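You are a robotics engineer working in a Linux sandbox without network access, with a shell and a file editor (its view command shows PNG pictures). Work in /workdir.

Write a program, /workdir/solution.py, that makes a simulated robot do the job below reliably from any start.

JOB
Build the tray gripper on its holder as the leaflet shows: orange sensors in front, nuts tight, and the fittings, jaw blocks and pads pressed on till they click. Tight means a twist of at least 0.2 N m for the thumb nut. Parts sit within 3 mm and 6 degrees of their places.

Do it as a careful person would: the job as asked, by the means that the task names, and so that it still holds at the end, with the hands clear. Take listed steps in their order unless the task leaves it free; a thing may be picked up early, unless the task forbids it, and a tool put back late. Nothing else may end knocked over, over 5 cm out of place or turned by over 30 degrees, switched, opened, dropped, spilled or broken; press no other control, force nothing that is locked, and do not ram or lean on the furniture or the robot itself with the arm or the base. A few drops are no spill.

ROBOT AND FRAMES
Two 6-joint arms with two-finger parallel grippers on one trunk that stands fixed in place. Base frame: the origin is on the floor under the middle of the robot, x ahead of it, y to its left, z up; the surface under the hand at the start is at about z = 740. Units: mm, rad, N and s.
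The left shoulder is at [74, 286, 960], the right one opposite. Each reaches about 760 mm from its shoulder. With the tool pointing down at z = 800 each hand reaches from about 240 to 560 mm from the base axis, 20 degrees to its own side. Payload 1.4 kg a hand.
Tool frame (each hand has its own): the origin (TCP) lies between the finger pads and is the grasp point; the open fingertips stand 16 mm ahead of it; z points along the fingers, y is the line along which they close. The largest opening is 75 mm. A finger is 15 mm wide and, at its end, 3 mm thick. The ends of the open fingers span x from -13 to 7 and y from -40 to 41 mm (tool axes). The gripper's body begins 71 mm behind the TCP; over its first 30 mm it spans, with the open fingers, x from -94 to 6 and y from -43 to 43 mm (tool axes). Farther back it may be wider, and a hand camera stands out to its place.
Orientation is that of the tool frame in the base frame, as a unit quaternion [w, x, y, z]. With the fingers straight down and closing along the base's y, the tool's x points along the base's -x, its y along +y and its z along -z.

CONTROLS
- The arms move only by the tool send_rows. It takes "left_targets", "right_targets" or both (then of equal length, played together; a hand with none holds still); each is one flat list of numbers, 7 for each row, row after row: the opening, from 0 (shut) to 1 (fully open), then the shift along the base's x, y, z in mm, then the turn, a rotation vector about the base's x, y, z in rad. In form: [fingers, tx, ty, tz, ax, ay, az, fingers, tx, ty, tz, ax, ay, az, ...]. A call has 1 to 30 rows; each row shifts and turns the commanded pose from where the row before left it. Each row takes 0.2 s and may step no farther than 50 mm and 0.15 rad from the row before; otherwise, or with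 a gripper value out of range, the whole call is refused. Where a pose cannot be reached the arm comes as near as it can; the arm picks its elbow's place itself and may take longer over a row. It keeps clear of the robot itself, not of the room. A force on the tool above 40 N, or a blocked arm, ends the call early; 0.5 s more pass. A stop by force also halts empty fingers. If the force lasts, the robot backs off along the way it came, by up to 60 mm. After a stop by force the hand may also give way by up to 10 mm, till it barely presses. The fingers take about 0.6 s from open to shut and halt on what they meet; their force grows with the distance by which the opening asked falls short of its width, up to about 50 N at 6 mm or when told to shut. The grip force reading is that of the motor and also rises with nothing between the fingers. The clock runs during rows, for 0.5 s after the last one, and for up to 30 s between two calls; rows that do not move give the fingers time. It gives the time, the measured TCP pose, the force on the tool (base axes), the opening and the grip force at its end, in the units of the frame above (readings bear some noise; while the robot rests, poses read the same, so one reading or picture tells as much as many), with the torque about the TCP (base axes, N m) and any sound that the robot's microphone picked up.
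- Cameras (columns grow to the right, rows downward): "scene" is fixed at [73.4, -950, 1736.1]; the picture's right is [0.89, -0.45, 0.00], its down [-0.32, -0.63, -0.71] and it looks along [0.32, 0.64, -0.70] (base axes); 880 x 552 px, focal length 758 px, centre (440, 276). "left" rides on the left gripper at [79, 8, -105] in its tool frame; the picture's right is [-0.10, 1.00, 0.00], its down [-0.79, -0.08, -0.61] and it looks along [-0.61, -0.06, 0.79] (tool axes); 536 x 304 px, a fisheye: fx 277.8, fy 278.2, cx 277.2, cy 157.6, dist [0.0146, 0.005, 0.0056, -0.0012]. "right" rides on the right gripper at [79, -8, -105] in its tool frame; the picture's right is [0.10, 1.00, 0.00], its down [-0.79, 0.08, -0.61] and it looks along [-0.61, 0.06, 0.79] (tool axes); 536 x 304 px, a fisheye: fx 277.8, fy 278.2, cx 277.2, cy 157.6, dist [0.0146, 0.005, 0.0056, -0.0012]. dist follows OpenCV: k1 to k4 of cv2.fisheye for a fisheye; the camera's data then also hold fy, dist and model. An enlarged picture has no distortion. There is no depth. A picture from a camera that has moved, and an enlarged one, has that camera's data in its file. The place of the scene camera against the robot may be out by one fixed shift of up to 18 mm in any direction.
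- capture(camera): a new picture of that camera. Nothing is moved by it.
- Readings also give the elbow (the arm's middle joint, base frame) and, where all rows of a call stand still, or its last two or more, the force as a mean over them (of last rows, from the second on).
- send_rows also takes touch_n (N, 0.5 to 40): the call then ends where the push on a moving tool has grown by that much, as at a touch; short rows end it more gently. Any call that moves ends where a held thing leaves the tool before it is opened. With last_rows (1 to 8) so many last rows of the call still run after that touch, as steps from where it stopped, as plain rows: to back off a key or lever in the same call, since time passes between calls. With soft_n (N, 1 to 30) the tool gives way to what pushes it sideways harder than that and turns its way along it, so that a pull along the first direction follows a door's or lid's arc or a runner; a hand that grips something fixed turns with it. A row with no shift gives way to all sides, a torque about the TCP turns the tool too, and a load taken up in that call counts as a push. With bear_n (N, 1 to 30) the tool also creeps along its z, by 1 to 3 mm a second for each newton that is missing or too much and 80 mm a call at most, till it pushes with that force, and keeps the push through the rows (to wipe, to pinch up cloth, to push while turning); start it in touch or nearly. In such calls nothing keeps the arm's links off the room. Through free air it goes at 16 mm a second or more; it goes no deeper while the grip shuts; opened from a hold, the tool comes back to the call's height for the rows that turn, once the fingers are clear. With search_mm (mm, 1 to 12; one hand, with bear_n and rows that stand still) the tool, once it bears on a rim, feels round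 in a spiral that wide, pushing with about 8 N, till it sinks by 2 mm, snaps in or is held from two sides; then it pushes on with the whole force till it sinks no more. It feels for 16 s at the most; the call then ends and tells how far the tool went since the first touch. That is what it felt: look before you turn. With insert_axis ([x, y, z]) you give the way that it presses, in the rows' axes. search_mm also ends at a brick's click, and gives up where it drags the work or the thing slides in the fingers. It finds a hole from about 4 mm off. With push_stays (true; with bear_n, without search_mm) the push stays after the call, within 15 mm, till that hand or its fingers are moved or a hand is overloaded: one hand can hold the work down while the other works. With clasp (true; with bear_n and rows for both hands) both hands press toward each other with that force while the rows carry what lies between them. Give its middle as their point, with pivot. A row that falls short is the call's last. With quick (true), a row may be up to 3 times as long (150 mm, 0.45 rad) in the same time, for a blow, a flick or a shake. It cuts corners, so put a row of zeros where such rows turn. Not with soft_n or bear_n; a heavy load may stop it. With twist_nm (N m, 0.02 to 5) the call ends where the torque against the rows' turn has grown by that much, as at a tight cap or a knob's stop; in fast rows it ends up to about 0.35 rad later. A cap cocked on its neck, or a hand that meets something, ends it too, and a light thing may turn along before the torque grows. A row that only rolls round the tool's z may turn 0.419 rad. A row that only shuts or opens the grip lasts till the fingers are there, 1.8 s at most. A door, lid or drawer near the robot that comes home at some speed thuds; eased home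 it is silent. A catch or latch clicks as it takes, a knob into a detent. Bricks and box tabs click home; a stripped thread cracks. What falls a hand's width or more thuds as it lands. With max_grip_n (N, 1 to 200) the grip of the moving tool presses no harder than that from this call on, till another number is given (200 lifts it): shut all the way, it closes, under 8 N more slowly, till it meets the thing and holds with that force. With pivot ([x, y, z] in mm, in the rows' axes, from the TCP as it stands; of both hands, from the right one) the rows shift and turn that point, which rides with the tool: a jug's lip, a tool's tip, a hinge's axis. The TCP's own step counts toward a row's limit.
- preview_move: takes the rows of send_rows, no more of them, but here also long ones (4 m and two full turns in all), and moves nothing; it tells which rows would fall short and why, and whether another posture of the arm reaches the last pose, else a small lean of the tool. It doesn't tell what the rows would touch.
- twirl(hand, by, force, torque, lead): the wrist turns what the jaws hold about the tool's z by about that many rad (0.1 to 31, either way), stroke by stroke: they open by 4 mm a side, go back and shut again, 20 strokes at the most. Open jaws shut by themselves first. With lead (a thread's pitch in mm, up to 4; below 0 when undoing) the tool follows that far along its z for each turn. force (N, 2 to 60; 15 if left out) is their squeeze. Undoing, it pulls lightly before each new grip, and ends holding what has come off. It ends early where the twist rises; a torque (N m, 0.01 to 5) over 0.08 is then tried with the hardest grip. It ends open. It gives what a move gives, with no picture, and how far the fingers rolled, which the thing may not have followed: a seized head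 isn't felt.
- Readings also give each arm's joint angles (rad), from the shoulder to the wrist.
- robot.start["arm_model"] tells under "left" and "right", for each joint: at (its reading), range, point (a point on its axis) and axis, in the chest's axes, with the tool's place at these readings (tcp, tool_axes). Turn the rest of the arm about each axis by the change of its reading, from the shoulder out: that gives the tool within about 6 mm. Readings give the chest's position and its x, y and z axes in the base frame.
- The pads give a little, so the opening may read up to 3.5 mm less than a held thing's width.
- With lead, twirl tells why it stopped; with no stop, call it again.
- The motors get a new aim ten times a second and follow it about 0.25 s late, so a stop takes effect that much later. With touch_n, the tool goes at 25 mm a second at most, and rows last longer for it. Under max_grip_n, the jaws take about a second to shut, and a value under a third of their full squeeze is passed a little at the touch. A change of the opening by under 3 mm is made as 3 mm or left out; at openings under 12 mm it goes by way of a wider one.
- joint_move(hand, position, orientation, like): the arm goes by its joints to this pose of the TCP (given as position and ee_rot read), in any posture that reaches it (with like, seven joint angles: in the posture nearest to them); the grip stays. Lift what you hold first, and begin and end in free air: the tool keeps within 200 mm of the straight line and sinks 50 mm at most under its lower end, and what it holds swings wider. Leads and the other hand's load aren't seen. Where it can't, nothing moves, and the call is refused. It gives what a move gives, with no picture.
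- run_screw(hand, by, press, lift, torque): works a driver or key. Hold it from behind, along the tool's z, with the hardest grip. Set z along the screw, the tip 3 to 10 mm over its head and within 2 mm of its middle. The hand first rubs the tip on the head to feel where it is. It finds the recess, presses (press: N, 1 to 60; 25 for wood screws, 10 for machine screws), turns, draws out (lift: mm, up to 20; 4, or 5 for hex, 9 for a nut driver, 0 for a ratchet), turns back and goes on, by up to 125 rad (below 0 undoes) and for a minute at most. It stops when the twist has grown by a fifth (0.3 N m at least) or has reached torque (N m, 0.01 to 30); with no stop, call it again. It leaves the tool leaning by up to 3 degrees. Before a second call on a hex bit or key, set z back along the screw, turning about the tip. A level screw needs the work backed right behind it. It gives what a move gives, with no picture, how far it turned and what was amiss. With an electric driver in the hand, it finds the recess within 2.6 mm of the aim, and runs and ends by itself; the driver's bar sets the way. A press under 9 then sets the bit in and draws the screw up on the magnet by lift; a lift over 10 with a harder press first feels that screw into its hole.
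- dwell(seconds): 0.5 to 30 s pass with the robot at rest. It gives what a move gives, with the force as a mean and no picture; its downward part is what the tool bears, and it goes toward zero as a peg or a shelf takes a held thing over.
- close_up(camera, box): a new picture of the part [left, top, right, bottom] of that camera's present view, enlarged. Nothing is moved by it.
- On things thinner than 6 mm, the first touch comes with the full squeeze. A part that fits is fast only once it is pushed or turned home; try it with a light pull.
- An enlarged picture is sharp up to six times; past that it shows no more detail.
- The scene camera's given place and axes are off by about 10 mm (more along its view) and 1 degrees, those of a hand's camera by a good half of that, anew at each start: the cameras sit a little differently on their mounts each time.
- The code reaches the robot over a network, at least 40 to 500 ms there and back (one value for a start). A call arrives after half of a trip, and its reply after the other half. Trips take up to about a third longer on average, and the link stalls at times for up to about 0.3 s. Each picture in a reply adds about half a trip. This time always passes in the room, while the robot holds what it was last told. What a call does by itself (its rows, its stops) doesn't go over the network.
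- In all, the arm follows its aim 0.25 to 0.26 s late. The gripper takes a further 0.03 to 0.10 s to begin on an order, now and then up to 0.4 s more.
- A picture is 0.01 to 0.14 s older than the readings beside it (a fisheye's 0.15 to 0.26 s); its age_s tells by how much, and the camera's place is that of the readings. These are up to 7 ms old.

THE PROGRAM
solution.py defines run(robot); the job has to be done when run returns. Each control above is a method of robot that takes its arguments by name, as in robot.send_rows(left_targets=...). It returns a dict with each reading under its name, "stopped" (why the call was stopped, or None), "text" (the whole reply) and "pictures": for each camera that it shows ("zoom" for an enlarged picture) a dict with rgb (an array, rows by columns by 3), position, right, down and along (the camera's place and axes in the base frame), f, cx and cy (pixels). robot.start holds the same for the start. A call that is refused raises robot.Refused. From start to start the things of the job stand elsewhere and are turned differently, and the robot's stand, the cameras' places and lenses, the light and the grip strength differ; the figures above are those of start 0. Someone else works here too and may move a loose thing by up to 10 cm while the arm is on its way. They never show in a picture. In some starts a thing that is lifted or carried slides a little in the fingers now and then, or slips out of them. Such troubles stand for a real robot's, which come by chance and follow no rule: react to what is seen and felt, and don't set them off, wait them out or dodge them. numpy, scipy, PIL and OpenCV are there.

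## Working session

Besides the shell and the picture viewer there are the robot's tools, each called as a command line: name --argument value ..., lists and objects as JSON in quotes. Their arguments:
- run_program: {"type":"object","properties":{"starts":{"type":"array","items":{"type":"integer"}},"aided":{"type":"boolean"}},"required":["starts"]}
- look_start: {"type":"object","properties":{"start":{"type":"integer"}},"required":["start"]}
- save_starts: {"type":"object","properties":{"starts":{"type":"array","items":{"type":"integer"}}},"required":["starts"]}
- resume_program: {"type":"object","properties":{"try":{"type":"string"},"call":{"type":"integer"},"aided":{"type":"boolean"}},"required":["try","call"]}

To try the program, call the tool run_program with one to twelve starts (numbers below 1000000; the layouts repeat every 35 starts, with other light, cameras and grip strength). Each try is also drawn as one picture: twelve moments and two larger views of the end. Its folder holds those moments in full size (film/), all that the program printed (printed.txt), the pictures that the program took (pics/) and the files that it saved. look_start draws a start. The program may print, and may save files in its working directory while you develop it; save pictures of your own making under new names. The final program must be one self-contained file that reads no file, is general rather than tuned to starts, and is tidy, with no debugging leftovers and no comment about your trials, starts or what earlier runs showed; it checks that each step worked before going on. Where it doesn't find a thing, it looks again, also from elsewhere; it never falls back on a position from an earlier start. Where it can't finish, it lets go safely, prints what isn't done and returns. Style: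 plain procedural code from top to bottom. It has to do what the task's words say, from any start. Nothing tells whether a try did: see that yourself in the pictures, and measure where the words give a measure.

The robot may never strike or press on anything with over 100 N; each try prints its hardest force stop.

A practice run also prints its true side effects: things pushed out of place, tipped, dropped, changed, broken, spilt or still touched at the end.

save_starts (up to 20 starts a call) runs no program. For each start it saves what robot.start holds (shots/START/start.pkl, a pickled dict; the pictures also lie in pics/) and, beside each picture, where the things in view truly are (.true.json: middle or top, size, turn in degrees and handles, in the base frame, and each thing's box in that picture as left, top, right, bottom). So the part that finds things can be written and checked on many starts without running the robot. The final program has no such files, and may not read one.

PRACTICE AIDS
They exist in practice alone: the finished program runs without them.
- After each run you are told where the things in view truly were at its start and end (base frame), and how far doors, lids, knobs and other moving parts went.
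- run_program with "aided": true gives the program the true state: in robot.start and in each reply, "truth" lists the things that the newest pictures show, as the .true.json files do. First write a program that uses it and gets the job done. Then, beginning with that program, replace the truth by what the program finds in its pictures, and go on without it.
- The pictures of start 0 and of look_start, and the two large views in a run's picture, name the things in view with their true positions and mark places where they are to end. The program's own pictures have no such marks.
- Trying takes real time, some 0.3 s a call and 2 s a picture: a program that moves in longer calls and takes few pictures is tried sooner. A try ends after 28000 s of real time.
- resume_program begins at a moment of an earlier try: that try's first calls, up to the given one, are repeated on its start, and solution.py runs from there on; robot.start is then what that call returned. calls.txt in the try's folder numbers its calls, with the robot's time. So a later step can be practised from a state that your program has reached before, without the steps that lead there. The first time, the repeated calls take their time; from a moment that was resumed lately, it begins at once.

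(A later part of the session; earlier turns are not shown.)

```bash
cd /workdir; python3 dev/sm.py 020
```

```text
== 020_start4
survey 95.1 p 34 
dowel c44 p34: [r t9s0>t9s0] L9.49 L6.9 p0.68 @[-0. 0.1 0.2] y0.0 t0.6  49s
dowel c72 p41: [r t9s0>t9s0] L8.2 p1.04 @[-0.1 0. 0.3] y0.0 t0.8  38s
adapter c94 p48: [l t18s0>t18s0] FORGET(adapter c97) !take(c97) GO_AND_SEE FOUND [l t18s0>t18s0] L48.3 p-0.4 @[-0.6 0.1 -0.2] y0.1 t0.1  62s
head c123 p58: [r t18s0>t18s0] L46.8 L39.9 p29.5 L28.5 p28.7 FEEL p-0.1 @[-0.1 0. 0.3] y0.1 t0.5  98s
nut c156 p65: [r t9s0>t9s0] L11.5 L9.63 p6.53 @[-0. -0. 6.] y64.4 t0.3  164s
nut c216 p77: [l t18s0>t18s0] L13.8 L8.89 p6.1 @[0. -0.1 6.4] y-45.4 t0.2  163s
fitting c273 p89: [r t9s0>t9s0] L7.6 p1.62 L0.84 L0.79 <snap> L-1.4 @[0. -0. 0.] y0.0 t0.3  74s
fitting c301 p96: [r t9s1>t9s0] L10.5 L10.5 L10.3 L10.5 L11.8 L10.3 L9.06 L12.7 !find_mouth(c352) p10.9 L10.7 p11.0 FEEL p10.5 L10.3 p10.5 !slide_in(c361) L8.13 p1.13 L0.32 L-0.3 <snap> L-2.1 @[0. -0. 0.1] y0.0 t0.2  204s
jaw c381 p106: [l t36s0>t-54s0 LAY] [l t-27s0>t63s0] !check_load(c407) !take(c407) PUT_AWAY !check_load(c410) [l t-54s0>t36s0] FORGET(jaw c417) FOUND !take(c417) [l t36s0>t36s0] <thud> STOP(c428 row 10: the held thing left the tool [reset] {'heard': 'thud) <T : thud> FORGET(jaw c428) !travel(c428) !bring(c428) !install(c428) GO_AND_SEE FOUND [l t-27s0>t63s0 LAY] FORGET(jaw c433) FOUND !take(c433) [l t-27s0>t63s0 LAY] [l t-54s0>t36s0] L7.03 L2.12 p0.06 <snap> L-2.3 @[0.2 0. 0.1] y0.0 t0.6  239s
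jaw c477 p132: [l t18s0>t90s90] L2.36 p1.12 L0.58 L0.39 <snap> L-1.7 @[-0.2 -0.1 0.2] y0.2 t0.2  91s
buffer c507 p139: [r t0s0>t0s0] FORGET(buffer c510) !take(c510) GO_AND_SEE FOUND [r t45s0>t45s0] L11.0 L11.5 L13.8 L13.5 L13.6 L13.6 L12.5 L13.1 !find_mouth(c563) p13.3 L13.0 p14.0 FEEL p1.02 @[0.2 -0.1 0.3] y0.0 t0.6  167s
buffer c572 p150: [r t27s0>t27s0 LAY] !set_down(c585) PUT_AWAY !put_away(c585) FAILED 25s
 PUT_AWAY !put_away(c585) missing [] 1474.2s
== 020_start5
survey 70.2 p 23 
dowel c32 p23: [l t18s0>t18s0] !check_load(c45) L8.34 p0.7 @[0.1 -0. 0.3] y0.0 t0.4  46s
dowel c55 p30: [l t36s0>t36s0] L6.14 p-0.4 @[0.1 0. 0.5] y-0.0 t0.5  41s
adapter c78 p37: [l t18s0>t18s0] STOP(c87 row 10: the held thing left the tool [reset]) FORGET(adapter c87) !travel(c87) !bring(c87) !install(c87) GO_AND_SEE FOUND [l t36s0>t36s0] !check_load(c99) !take(c99) PUT_AWAY STOP(c100 row 4: the held thing left the tool [reset]) FORGET(adapter c100) !travel(c100) !set_down(c100) GO_AND_SEE FOUND [l t18s0>t18s0] STOP(c113 row 5: the held thing left the tool [reset]) FORGET(adapter c113) !travel(c113) !bring(c113) !install(c113) GO_AND_SEE FOUND [l t36s0>t36s0] !check_load(c125) !take(c125) PUT_AWAY <thud> <T : thud> [l t18s0>t18s0] FORGET(adapter c133) !take(c133) GO_AND_SEE GO_AND_SEE GO_AND_SEE GO_AND_SEE GO_AND_SEE GO_AND_SEE GO_AND_SEE GO_AND_SEE GO_AND_SEE GO_AND_SEE GO_AND_SEE GO_AND_SEE NONE GO_AND_SEE GO_AND_SEE GO_AND_SEE GO_AND_SEE GO_AND_SEE GO_AND_SEE GO_AND_SEE GO_AND_SEE GO_AND_SEE GO_AND_SEE GO_AND_SEE GO_AND_SEE NONE FAILED 271s
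 missing ['adapter'] 431.3s
== 020_start6
survey 77.4 p 26 
dowel c36 p26: [l t9s0>t9s0] !check_load(c49) L7.72 p-0.4 @[0.1 0. 0.2] y-0.0 t0.5  41s
dowel c59 p33: [r t36s0>t36s0] L11.9 L3.52 p0.19 @[0. 0.1 0.4] y-0.0 t0.5  54s
adapter c88 p40: [l t9s0>t9s0] L48.6 p37.2 L34.1 p0.09 @[-0. -0.3 -0.4] y0.0 t0.3  53s
head c114 p47: [l t9s0>t9s0] STOP(c124 row 4: the held thing left the tool [reset]) FORGET(head c124) !travel(c124) !bring(c124) !install(c124) GO_AND_SEE FOUND [l t9s0>t9s0] L41.9 p-0.6 @[-0.2 0.1 0.6] y-0.0 t0.6  85s
nut c150 p59: [l t18s0>t18s0] L6.72 p6.42 @[0. 0.1 6. ] y-45.1 t0.4  158s
nut c206 p71: [l t9s0>t9s0] STOP(c214 row 3: the held thing left the tool [reset]) FORGET(nut c214) !take(c214) GO_AND_SEE FOUND NONE FORGET(nut c218) GO_AND_SEE FOUND NONE FAILED 39s
 missing [] 511.7s
== 020_start9
survey 88.0 p 26 
dowel c36 p26: [r t9s0>t9s0] !check_load(c49) L8.5 p1.17 @[0.1 0. 0.2] y-0.0 t0.6  51s
dowel c59 p33: [r t9s0>t9s0] !check_load(c70) L6.01 p0.67 @[0. 0. 0.2] y-0.0 t0.4  37s
adapter c80 p40: [l t18s0>t18s0] L50.8 p40.0 L39.7 p39.2 FEEL p0.59 @[-0.3 0.1 -0.2] y0.1 t0.2  64s
head c108 p47: [l t9s0>t9s0] L46.0 L46.6 L46.0 L45.7 L38.1 p29.6 L29.0 p29.5 FEEL p0.58 @[-0.2 0.3 -0.4] y-0.1 t0.4  133s
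nut c152 p54: [r t9s0>t9s0] L8.49 p6.64 @[-0.2 -0.1 5.9] y66.4 t0.4  194s
nut c214 p65: [l t9s0>t9s0] L7.5 p5.99 @[-0.2 -0.1 5.9] y-45.0 t0.1  195s
fitting c272 p77: [r t9s0>t9s0] L7.9 p1.18 L1.25 L0.21 <snap> L-1.0 @[-0. -0. 0.1] y-0.0 t0.3  64s
fitting c300 p84: [r t9s0>t9s0] L4.58 p1.95 L0.39 L-0.6 <snap> L-2.4 @[-0. 0. 0.1] y-0.0 t0.5  66s
jaw c329 p91: [l t18s0>t18s0] L6.06 L6.16 L2.12 p1.19 L0.39 <snap> L0.17 @[-0.2 2.2 1.1] y-0.7 t0.3  115s
jaw c368 p98: [l t36s0>t-54s0 LAY] [l t-27s0>t63s0] L4.43 p1.54 L1.02 L1.0 <snap> L-0.9 @[0.1 0. 0.1] y-0.0 t0.8  120s
buffer c414 p109: [r t18s0>t18s0] L6.67 p0.61 @[-0.1 -0. -0. ] y0.0 t0.6  48s
buffer c438 p116: [l t27s0>t-63s1] L11.9 L10.6 L11.7 L12.0 L5.66 p-1.0 @[0.1 -0.1 0.2] y0.0 t0.2  113s
sensor c484 p123: [r t9s0>t9s0] L10.6 L13.3 L13.4 L13.7 L9.42 p1.48 @[-0.6 -0.4 1.2] y-0.0 t1.1  96s
sensor c526 p130: [r t18s0>t18s0] L7.17 p0.49 @[-0. -0.1 0.1] y-0.0 t0.8  54s
plate c548 p137: [r t18s2>t18s0] L18.1 L19.2 L19.2 L19.1 L16.2 p-0.8 @[-0. -0.1 0. ] y0.4 t1.3  130s
plate c587 p144: [r t36s1>t35s0] L16.5 p-0.6 @[-0. 0. -0.2] y-0.1 t0.8  56s
pin c608 p151: [r t-9s0>t-18s15] !check_load(c619) L18.2 p7.63 L6.03 p6.48 FEEL p-0.8 GO_AND_SEE @[-0.4 -0.7 1.8] y-0.0 t2.2  87s
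pin c636 p159: [r t-1s0>t45s45] !check_load(c647) !check_load(c649) L21.0 p9.47 L7.35 p7.6 <pop> FEEL <T : pop> p0.83 @[0.4 -1.1 -1.9] y0.1 t7.4  122s
pad c663 p166: [r t18s0>t18s2] L11.1 L10.9 L10.3 L11.4 L10.5 L10.3 L10.3 L11.0 !find_mouth(c713) p11.3 L10.7 p11.3 FEEL <snap> p-0.3 @[0.2 -0.3 0.7] y0.0 t0.6  261s
pad c722 p173: [r t36s0>t36s1 sl0.5 sk-15] L10.5 L9.92 L1.23 p1.11 L0.7 <snap, snap> L-2.4 @[0.1 0.4 0.2] y-0.2 t1.1  108s
 missing [] 2205.8s
```

```bash
cd /workdir; wc -l src/*.py; cat src/10_frames.py src/20_shapes.py src/25_parts.py
```

```text
   105 src/10_frames.py
   206 src/20_shapes.py
   100 src/25_parts.py
    59 src/30_arm.py
   157 src/40_filter.py
   451 src/50_vision.py
   325 src/60_plan.py
   242 src/70_motion.py
   367 src/80_work.py
    80 src/90_run.py
  2092 total
"""Builds the tray gripper on its holder, in the order of the leaflet.

The hand cameras find every thing by fitting its shape to the edges and colours of a picture.
One Kalman filter holds the places of all things and the errors of both arms and cameras.
A planner picks the arm and the grip for each part, and sets the part down to take it anew
where no single grip serves. Units are mm, rad, N and s; frames are 4 x 4 matrices.
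"""
import cv2
import numpy as np
from scipy.spatial import ConvexHull
from scipy.spatial.transform import Rotation

TABLE = 740.0
HANDS = ("left", "right")
X, Y, Z = np.eye(3)
DEG = np.pi / 180

world = {}  # all that is known at present; filled by begin()


# ---------------------------------------------------------------------------------- frames

def length(v):
    return np.sqrt(np.sum(np.square(v), axis=-1))


def unit(v):
    return v / (length(v)[..., None] + 1e-12)


def turn(v):
    """The rotation matrices of rotation vectors."""
    v = np.asarray(v, float)
    return cv2.Rodrigues(v)[0] if v.ndim == 1 else Rotation.from_rotvec(v).as_matrix()


def turn_vector(R):
    return Rotation.from_matrix(R).as_rotvec()


def frame(R=np.eye(3), p=(0, 0, 0)):
    R, p = np.asarray(R, float), np.asarray(p, float)
    T = np.zeros(np.broadcast_shapes(R.shape[:-2], p.shape[:-1]) + (4, 4))
    T[..., :3, :3], T[..., :3, 3], T[..., 3, 3] = R, p, 1
    return T


def shift(p):
    return frame(p=p)


def about(axis, angle):
    return frame(turn(np.multiply.outer(angle, axis)))


def inverse(T):
    R = np.swapaxes(T[..., :3, :3], -1, -2)
    return frame(R, -(R @ T[..., :3, 3:])[..., 0])


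def apply(T, points):
    points = np.asarray(points, float)
    origin = T[..., :3, 3] if points.ndim == 1 else T[..., None, :3, 3]
    return points @ np.swapaxes(T[..., :3, :3], -1, -2) + origin


def twist(x):
    """The frame of a small shift and turn, given as six numbers."""
    return frame(turn(x[..., 3:]), x[..., :3])


def untwist(T):
    return np.concatenate([T[..., :3, 3], turn_vector(T[..., :3, :3])], axis=-1)


def adjoint(T):
    """Carries twists from the frame T to the frame that T is given in."""
    R, A = T[:3, :3], np.zeros((6, 6))
    A[:3, :3], A[3:, 3:], A[:3, 3:] = R, R, np.cross(T[:3, 3], R.T).T
    return A


def spread(point, along, around):
    """The covariance of a frame that may shift, and turn (in degrees) about one of its points."""
    A = adjoint(shift(point))
    sigma = np.r_[np.broadcast_to(along, 3), np.broadcast_to(around, 3) * DEG]
    return A @ np.diag(sigma ** 2) @ A.T


def between(start, end, count):
    """That many frames on the straight way from start to end."""
    shares = np.arange(1., count + 1)[:, None] / count
    spin = turn_vector(end[:3, :3] @ start[:3, :3].T)
    return frame(turn(shares * spin) @ start[:3, :3], start[:3, 3] + shares * (end[:3, 3] - start[:3, 3]))


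def angle_between(T, U):
    return length(turn_vector(np.swapaxes(T[..., :3, :3], -1, -2) @ U[..., :3, :3]))


def square_frame(R, p):
    u, _, vt = np.linalg.svd(R)
    return frame(u @ vt, p)


# ---------------------------------------------------------------------------------- shapes
# A piece of a shape has convex solids (corner points), edges (point, direction and the normals
# of the two faces), rods (foot, top and radius; their outline depends on the view) and patches
# (point, normal and colour). Bare metal mirrors the table, so it has a colour only on top.

GREEN, GREY, DARK, LIGHT, BLUE, YELLOW, ORANGE, RED, METAL, PLAIN = range(10)


def solid(corners):
    return {"solids": [np.array(corners, float)]}


def edge(a, b, normal, other=None):
    a, b = np.array(a, float), np.array(b, float)
    count = int(max(2, min(length(b - a) / 1.5, 10), length(b - a) / 7))
    faces = [*unit(b - a), *normal, *(normal if other is None else other)]
    return {"edges": [[*(a + (b - a) * (i + .5) / count), *faces] for i in range(count)]}


def ring(centre, radius, normal=Z, colour=None, rim=False):
    """A circle on a face: a hole, a disc, or with rim the end of a rod."""
    u = unit(np.cross(normal, Y if abs(normal[0]) > .9 else X))
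    angles = (np.arange(20 if radius > 6 else 14) + .5) * 2 * np.pi / (20 if radius > 6 else 14)
    outs = np.outer(np.cos(angles), u) + np.outer(np.sin(angles), np.cross(normal, u))
    edges = [[*(centre + radius * o), *np.cross(normal, o), *normal, *(o if rim else normal)] for o in outs]
    patches = [[*(centre + .45 * radius * o), *normal, colour] for o in outs[::4] if colour is not None]
    return {"edges": edges, "patches": patches, "discs": [[*centre, radius]] if not rim else []}


def box(low, high, colour=PLAIN, edges=True):
    ends, piece = np.array([low, high], float), {"edges": [], "patches": []}
    size = ends[1] - ends[0]
    gap = max(3, np.sqrt(size @ np.roll(size, 1) / 70))
    for a in range(3):
        b, c = (a + 1) % 3, (a + 2) % 3
        grid = [ends[0, k] + size[k] * (np.arange(n) + .5) / n for k in (b, c) for n in [max(1, round(size[k] / gap))]]
        for i in (0, 1):
            normal = np.eye(3)[a] * (2 * i - 1)
            piece["patches"] += [[*np.roll([ends[i, a], u, v], a), *normal, colour] for u in grid[0] for v in grid[1]]
            for j in (0, 1) if edges else ():
                p, q = (np.roll([ends[i, a], ends[j, b], ends[k, c]], a) for k in (0, 1))
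                piece["edges"] += edge(p, q, normal, np.eye(3)[b] * (2 * j - 1))["edges"]
    return {**piece, **solid([[x, y, z] for x in ends[:, 0] for y in ends[:, 1] for z in ends[:, 2]])}


def rod(foot, radius, height, colour, rims=(0, 1), sides=16):
    """An upright cylinder; with six sides a hexagon, which shows no outline."""
    foot = np.array(foot, float)
    outs = about(Z, np.arange(sides) * 2 * np.pi / sides)[:, :3, 0]
    levels = max(1, round(height / 4))
    piece = solid([foot + radius * o + h * Z for o in outs for h in (0, height)])
    piece["patches"] = [[*(foot + radius * o + (i + .5) / levels * height * Z), *o, colour]
                        for o in outs[::2 if sides > 12 else 1] for i in range(levels)]
    piece["edges"] = [e for i in rims for e in ring(foot + i * height * Z, radius, (2 * i - 1) * Z, rim=True)["edges"]]
    piece["rods"] = [[*foot, *(foot + height * Z), radius]] if sides > 6 and height > 2 else []
    return piece


def stem(radius, height, tip=1.2):
    """A bare pin with a chamfered tip at the origin."""
    return [rod((0, 0, tip), radius, height - tip, METAL, (0,)), rod((0, 0, 0), radius - 1.2, tip, PLAIN, (), 6)]


def face(centre, inner, outer, normal, colour):
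    """Colour patches on a flat ring."""
    outs = about(Z, np.arange(8) * np.pi / 4)[:, :3, 0]
    return {"patches": [[*(centre + (inner + (outer - inner) * k) * o), *normal, colour] for o in outs for k in (.3, .7)]}


def moved(piece, T):
    R, out = T[:3, :3], {"solids": [apply(T, corners) for corners in piece.get("solids", [])]}
    for key, places, directions in (("edges", [0], [3, 6, 9]), ("patches", [0], [3]), ("rods", [0, 3], []), ("discs", [0], [])):
        rows = np.array(piece.get(key, []), float)
        for i in places + directions if len(rows) else []:
            rows[:, i:i + 3] = rows[:, i:i + 3] @ R.T + (T[:3, 3] if i in places else 0)
        out[key] = list(rows)
    return out


def planes_of(corners):
    planes = ConvexHull(corners).equations
    return planes[np.unique(planes.round(3) + 0., axis=0, return_index=True)[1]]


def shape(*pieces):
    """Joins pieces to one shape, ready for use."""
    out = {"solids": [s for piece in pieces for s in piece.get("solids", [])]}
    for key, width in (("edges", 12), ("patches", 7), ("rods", 7), ("discs", 4)):
        out[key] = np.array([row for piece in pieces for row in piece.get(key, [])], float).reshape(-1, width)
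    out["planes"] = [planes_of(corners) for corners in out["solids"]]
    points, keep = out["patches"][:, :3], np.ones(len(out["patches"]), bool)
    for disc in out["discs"]:
        distance = length(points - disc[:3])
        keep &= (distance > disc[3] + .5) | np.isclose(distance, .45 * disc[3])
    for planes in out["planes"]:
        keep &= depth_outside(planes, points + .5 * out["patches"][:, 3:6]) > 0
    out["patches"] = out["patches"][keep]
    out["corners"], out["boxes"] = np.vstack(out["solids"]), [(c.min(0), c.max(0)) for c in out["solids"]]
    out["low"], out["high"] = out["corners"].min(0), out["corners"].max(0)
    out["middle"], out["radius"] = (out["low"] + out["high"]) / 2, length(out["high"] - out["low"]) / 2
    return out


def depth_outside(planes, points):
    return (points @ planes[:, :3].T + planes[:, 3]).max(-1)


def both(make):
    return [piece for side in (-1, 1) for piece in make(side)]


def tabs(axis, reach):
    """The two low tabs by which a fixture is screwed to the table."""
    ends = np.array([[reach, -13, 0], [reach + 23, 13, 6]])[:, [axis, 1 - axis, 2]]
    return [moved(box(*ends, edges=False), about(Z, angle)) for angle in (0, np.pi)]


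def plate_shape():
    outline = [(-30, 0), (30, 0), (32, 2), (32, 108), (30, 110), (-30, 110), (-32, 108), (-32, 2)]
    pieces = [solid([(x, y, z) for x, z in outline for y in (-2, 2)]),
              {"patches": box((-30, -2, 0), (30, 2, 110), METAL)["patches"]}]
    for side in (-1, 1):
        y, normal = 2 * side, side * Y
        for (a, b), (c, d), other in zip(outline[::2], outline[1::2], (-Z, X, Z, -X)):
            pieces.append(edge((a, y, b), (c, y, d), normal, other))
        for s in (-1, 1):
            pieces += [edge((s * x, y, 38), (s * x, y, 79), normal) for x in (4.95, 23.2)]
            pieces += [edge((s * 10.5, y, z), (s * 17.5, y, z), normal) for z in (32.1, 84.3)]
    return shape(*pieces)


def nut_shape():
    corners = about(Z, (np.arange(12) + .5) * np.pi / 6)[:, :3, 0] * 13
    pieces = [solid([c + z * Z for c in corners for z in (4.9, 15)]), rod((0, 0, 0), 8, 4.9, YELLOW, (0,)),
              ring(15 * Z, 3.3), ring(0 * Z, 3.3, -Z), face(15 * Z, 4, 12.5, Z, YELLOW), face(4.9 * Z, 8, 12.5, -Z, YELLOW),
              {"rods": [[0, 0, 4.9, 0, 0, 15, 12.85]]}]
    for a, b in zip(corners, np.roll(corners, 1, axis=0)):
        out = unit(a + b)
        pieces += [edge(a + z * Z, b + z * Z, normal, out) for z, normal in ((4.9, -Z), (15, Z))]
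        pieces.append({"patches": [[*((a + b) / 2 + 10 * Z), *out, YELLOW]]})
    return shape(*pieces)


SHAPES = {
    "holder": shape(
        box((-54.6, -79.7, .6), (54.6, 79.7, 7.4), GREY), box((-27, -55, 7.4), (27, 55, 40), METAL),
        {"patches": [[-27, y, z, -1, 0, 0, YELLOW] for y in range(-36, 37, 6) for z in (18, 30)]},
        *both(lambda s: [rod((0, 42 * s, 40), 2.9, 54.3, PLAIN, (0,)), ring(np.r_[0, 42 * s, 95.5], 2),
                         ring(np.r_[15, 13 * s, 40], 4.3, Z, DARK)])),
    "rack": shape(box((-44, -96, 0), (44, 96, 18), LIGHT), *tabs(1, 96),
                  *both(lambda s: [ring(np.r_[24 * s, y, 18], 4.4) for y in (-72, -24, 24, 72)])),
    "stand": shape(box((-43, -41, 0), (43, 41, 24), LIGHT), *tabs(0, 43)),
    "block": shape(box((-11, -30, 0), (11, 30, 34), LIGHT), *tabs(0, 11)),
    "leaflet": shape(
        solid([(x, y, z) for y in (-210, 210) for x, z in ((0, 0), (0, 5), (149, 262), (260, 0))]),
        edge((0, -210, 5), (0, 210, 5), (-.87, 0, .5)),
        *both(lambda s: [edge((0, 210 * s, 5), (58, 210 * s, 105), (-.87, 0, .5))]),
        {"patches": [[.577 * z - 4, y, z, -.87, 0, .5, LIGHT] for y in range(-195, 196, 26) for z in (11, 40)]
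         + [[-10, y, 0, *Z, GREEN] for y in range(-195, 196, 18)]
         + [[x, y, 0, *Z, GREEN] for y in (-224, 224) for x in range(0, 30, 6)]}),
    "dowel": shape(rod((0, 0, 1.35), 4, 27.9, METAL), rod((0, 0, 0), 2.7, 30.6, PLAIN, (), 6),
                   ring(30.6 * Z, 2.7, Z, METAL), ring(0 * Z, 2.7, -Z, METAL)),
    "adapter": shape(box((-26, -55, 0), (26, 55, 10), DARK),
                     *both(lambda s: [ring(np.r_[x, y * s, z], r, normal) for x, y, r in ((0, 42, 3.44), (15, 13, 4.3))
                                      for z, normal in ((10, Z), (0, -Z))])),
    "head": shape(box((-26, -90, 0), (26, 90, 32), METAL),
                  *both(lambda s: [ring(np.r_[0, 42 * s, 32], 3.35, Z, DARK), ring(np.r_[-6, 14 * s, 32], 4.12),
                                   ring(np.r_[0, 42 * s, 0], 3.35, -Z, DARK), ring(np.r_[15, 13 * s, 0], 4.3, -Z)]),
                  *both(lambda s: both(lambda t: [rod((15 * t, 75 * s, 32), 2.9, 8, PLAIN, (0,), 8),
                                                  ring(np.r_[15 * t, 75 * s, 41], 1.85)]))),
    "nut": nut_shape(),
    "fitting": shape(*stem(4, 12), rod((0, 0, 12), 8.5, 9, PLAIN, (), 6),
                     rod((0, 0, 21), 6.9, 10.2, METAL, ()), rod((0, 0, 31.2), 7.45, 2.6, BLUE),
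                     ring(34.3 * Z, 3.9, Z, DARK), face(34.3 * Z, 4.2, 7, Z, BLUE)),
    "jaw": shape(box((-58, -12, 0), (58, 12, 32), BLUE),
                 *both(lambda s: [ring(np.r_[47 * s, 0, 32], 4.35), ring(np.r_[0, 12 * s, 22], 2.75, s * Y),
                                  ring(np.r_[15 * s, 0, 0], 3.2, -Z),
                                  edge((-32.6, 2.53 * s, 32), (32.6, 2.53 * s, 32), Z),
                                  edge((32.6 * s, -2.5, 32), (32.6 * s, 2.5, 32), Z)])),
    "buffer": shape(*stem(4, 13), rod((0, 0, 13), 8, 1.5, PLAIN, ()), rod((0, 0, 14.5), 8, 16, DARK),
                    rod((0, 0, 30.5), 5.5, 2.5, DARK, (1,), 6), face(33 * Z, 0, 5.5, Z, DARK)),
    "sensor": shape(*stem(4, 13), rod((0, 0, 13), 8.1, 4, PLAIN, (), 6),
                    rod((0, 0, 17), 6.4, 29.2, ORANGE), ring(47.1 * Z, 5.3), ring(47.3 * Z, 3.96, Z, DARK)),
    "plate": plate_shape(),
    "pin": shape(*stem(2.5, 25.4, 1.6), rod((0, 0, 25.4), 7, 14.1, RED), rod((0, 0, 39.5), 5.5, 1.5, RED, (1,), 6),
                 face(41 * Z, 0, 5.5, Z, RED), face(25 * Z, 3, 7, -Z, RED)),
    "pad": shape(box((-37, -8, 0), (37, 8, 18.6), LIGHT), *both(lambda s: [edge((-32, 2.3 * s, 0), (32, 2.3 * s, 0), -Z)])),
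}
SHELF = shape(box((-120, -430, 700), (178, 430, 865)))

# A finger, level by level: z, the x of its back edge and its thickness. Its front is at x = 6.
FINGER = np.array([(16, -6, 2.4), (13, -10, 2.8), (-15, -32, 8.6), (-36, -57, 17), (-48, -97, 21.5), (-64, -97, 23.5)])


def hand_shape(gap):
    """The gripper in the tool frame, with the finger edges that its own camera sees."""
    pieces = [box((-98, -46, -88), (7, 46, -63), edges=False), rod((-44, 0, -200), 32, 112, PLAIN, ())]
    for side in (-1, 1):
        corners = np.array([[[x, side * (gap / 2 + y), z] for x in (back, 6) for y in (0, thick)] for z, back, thick in FINGER])
        pieces += [solid(corners[i:j].reshape(-1, 3)) for i, j in ((0, 3), (2, 4), (3, 6))]
        lines = [((6, 2.74, 13), (6, 6.3, -8)), ((6, 8.6, -16), (6, 20.5, -45))]
        lines += [((-3, 0, 16), (3, 0, 16)), ((-10, 0, 13), (-31, 0, -15))] if gap > 40 else []
        pieces += [edge(*((x, side * (gap / 2 + y), z) for x, y, z in line), (.7, 0, -.7)) for line in lines]
    return shape(*pieces)


# ---------------------------------------------------------------------------------- parts
# Every part goes in along its own -z. Per kind: how it can rest on the table, the colour that
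# gives it away, its mass in kg, how many equal sides it has about z, how far it slides home,
# and where it is pinched: (point, closing axis, width, half sizes of the pinched face, cost).

def tipped(*degrees):
    return [about(Y, angle * DEG) for angle in degrees]


def rolled(*degrees):
    return [about(X, angle * DEG) for angle in degrees]


def level_pin(centre, side):
    """The frame of a lock pin whose knob starts at centre and points to that side."""
    return shift(centre) @ about(X, -side * np.pi / 2) @ shift(-25 * Z)


ROUND = 24
KINDS = {
    "holder": dict(rests=tipped(0), colour=YELLOW),
    "rack": dict(rests=tipped(0), colour=ORANGE),
    "block": dict(rests=tipped(0), colour=RED),
    "leaflet": dict(rests=tipped(0), colour=LIGHT),
    "stand": dict(rests=tipped(0), colour=LIGHT),
    "head": dict(rests=tipped(0, 90, -90, 180) + rolled(90), colour=LIGHT, mass=.7, sides=1, travel=45.5,
                 pinches=[((0, y, 20), X, 52, (0, 40, 11), abs(y) / 12) for y in (0, -45, 45)]
                 + [((0, y, 16), Z, 32, (24, 14, 0), 3) for y in (-52, 52)]),
    "adapter": dict(rests=tipped(0), colour=DARK, mass=.15, sides=1, travel=55.5,
                    pinches=[((0, y, 6), X, 52, (0, 25, 4), abs(y) / 20) for y in (0, -30, 30)]),
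    "jaw": dict(rests=rolled(0, 90) + tipped(90), colour=BLUE, mass=.15, sides=2, travel=9, resists=4,
                pinches=[((x, 0, z), Y, 24, (14, 0, 12), abs(x) / 15) for x, z in ((0, 20), (-44, 16), (44, 16))]
                + [((x, 0, 16), Z, 32, (12, 11, 0), 1 + abs(x) / 15) for x in (0, -46, 46)]),
    "nut": dict(rests=tipped(0, 180, 90), colour=YELLOW, mass=.03, sides=12, travel=13.5, resists=6, thread=6, play=(1, 1, 8),
                pinches=[((0, 0, 10), Y, 25.1, (3, 0, 5), 0)]),
    "pad": dict(rests=rolled(0, 90) + tipped(90), colour=LIGHT, mass=.02, sides=2, travel=10, resists=4,
                pinches=[((x, 0, 11), Y, 16, (12, 0, 7), abs(x) / 10) for x in (0, -24, 24)]
                + [((x, 0, 9.4), Z, 18.6, (12, 7, 0), 2) for x in (0, -24, 24)]),
    "buffer": dict(rests=tipped(0, 90, 75, 180), colour=DARK, mass=.01, sides=ROUND, travel=13,
                   pinches=[((0, 0, 22.5), Y, 16, (0, 0, 7), 0)]),
    "sensor": dict(rests=tipped(92, 76, 0, 180), colour=ORANGE, mass=.02, sides=ROUND, travel=13,
                   pinches=[((0, 0, z), Y, 13, (0, 0, 9), (z - 29) / 30) for z in (29, 37)]),
    "fitting": dict(rests=tipped(90, 75, 0, 180), colour=BLUE, mass=.02, sides=ROUND, travel=12, resists=5,
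                    pinches=[((0, 0, 28), Y, 14.9, (0, 0, 5.5), 0)]),
    "pin": dict(rests=tipped(90, 80, 180), colour=RED, mass=.01, sides=ROUND, travel=25,
                pinches=[((0, 0, 33), Y, 14, (0, 0, 6.5), 0)]),
    "plate": dict(rests=rolled(90), colour=LIGHT, mass=.07, sides=2, travel=20, play=(1.6, .5, .4),
                  pinches=[((x, 0, 97), Y, 4, (14, 0, 11), abs(x) / 20) for x in (0, -18, 18)]
                  + [((0, 0, z), X, 64, (0, 2, 20), 2) for z in (60, 88)]),
    "dowel": dict(rests=tipped(0, 90), colour=GREY, mass=.01, sides=ROUND, travel=12,
                  pinches=[((0, 0, 24), Y, 8, (0, 0, 5.5), 0)]),
}

# How a part may be set down on its way, and what the risk of that costs.
LAYOVERS = {kind: list(zip(rests, prices)) for kind, rests, prices in (
    ("head", tipped(0, 90, -90) + rolled(90), (0, 3, 3, 6)), ("adapter", tipped(0), (0,)),
    ("jaw", rolled(0, 90) + tipped(90), (0, 0, 3)), ("pad", rolled(0, 90) + tipped(90), (0, 0, 5)),
    ("nut", tipped(0, 90), (0, 6)), ("plate", rolled(90), (6,)), ("dowel", tipped(0, 90), (1, 6)),
    ("buffer", tipped(0, 90, 110), (1, 4, 9)), ("sensor", tipped(92), (3,)),
    ("fitting", tipped(90, 110), (3, 9)), ("pin", tipped(90, 110), (2, 9)))}

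# What the fixtures hold at first, in their own frames.
KIT = {
    "rack": [(kind, shift((x, y, z))) for kind, y, z in (("sensor", -24, 5), ("fitting", 24, 6)) for x in (-24, 24)],
    "stand": [("plate", shift((0, y, 4))) for y in (-22, 22)],
    "block": [("pin", level_pin((0, 30.8 * side, 23.7), side)) for side in (-1, 1)],
}
FIXTURES = ("holder", "rack", "block", "leaflet", "stand")
FILLED = {kind: shape(SHAPES[kind], *(moved(SHAPES[part], T) for part, T in KIT[kind])) for kind in KIT}

# The leaflet's steps: each part with its seat in the holder's frame (x to the back, y to the left),
# and the kind of thing that it sits on.
STEPS = (
    [("dowel", shift((15, y, 28)), "holder") for y in (-13, 13)]
    + [("adapter", shift((0, 0, 40)), "holder"), ("head", shift((0, 0, 50)), "holder")]
    + [("nut", shift((0, y, 82)), "holder") for y in (-42, 42)]
    + [("fitting", shift((-6, y, 70)), "head") for y in (-14, 14)]
    + [("jaw", shift((0, y, 82)), "head") for y in (-75, 75)]
    + [("buffer", shift((47, y, 101)), "jaw") for y in (-75, 75)]
    + [("sensor", shift((-47, y, 101)), "jaw") for y in (-75, 75)]
    + [("plate", shift((0, y, 94)), "jaw") for y in (-75, 75)]
    + [("pin", level_pin((0, 87 * side, 104), side), "jaw") for side in (-1, 1)]
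    + [("pad", shift((0, y, 194)), "plate") for y in (-75, 75)])

CLICKING = ("fitting", "jaw", "pad")
PRESSES = (15, 21, 27, 33)  # the forces by which they are pressed on, one after the other
PITCH = 1.  # of the studs' thread

# Half turns after which a part looks much the same.
FLIPS = {"head": (Z,), "adapter": (X, Y, Z), "jaw": (X,), "pad": (X,), "plate": (X,)}


def resting(kind, R, x=0., y=0.):
    """The frame of a thing that lies on the table, turned by R, with its middle over x, y."""
    body = SHAPES[kind]
    middle = R[:3, :3] @ (body["middle"] * (kind not in FIXTURES))
    lowest = 0 if kind in FIXTURES else (body["corners"] @ R[2, :3]).min()
    return frame(R[:3, :3], (x - middle[0], y - middle[1], TABLE - lowest))
```

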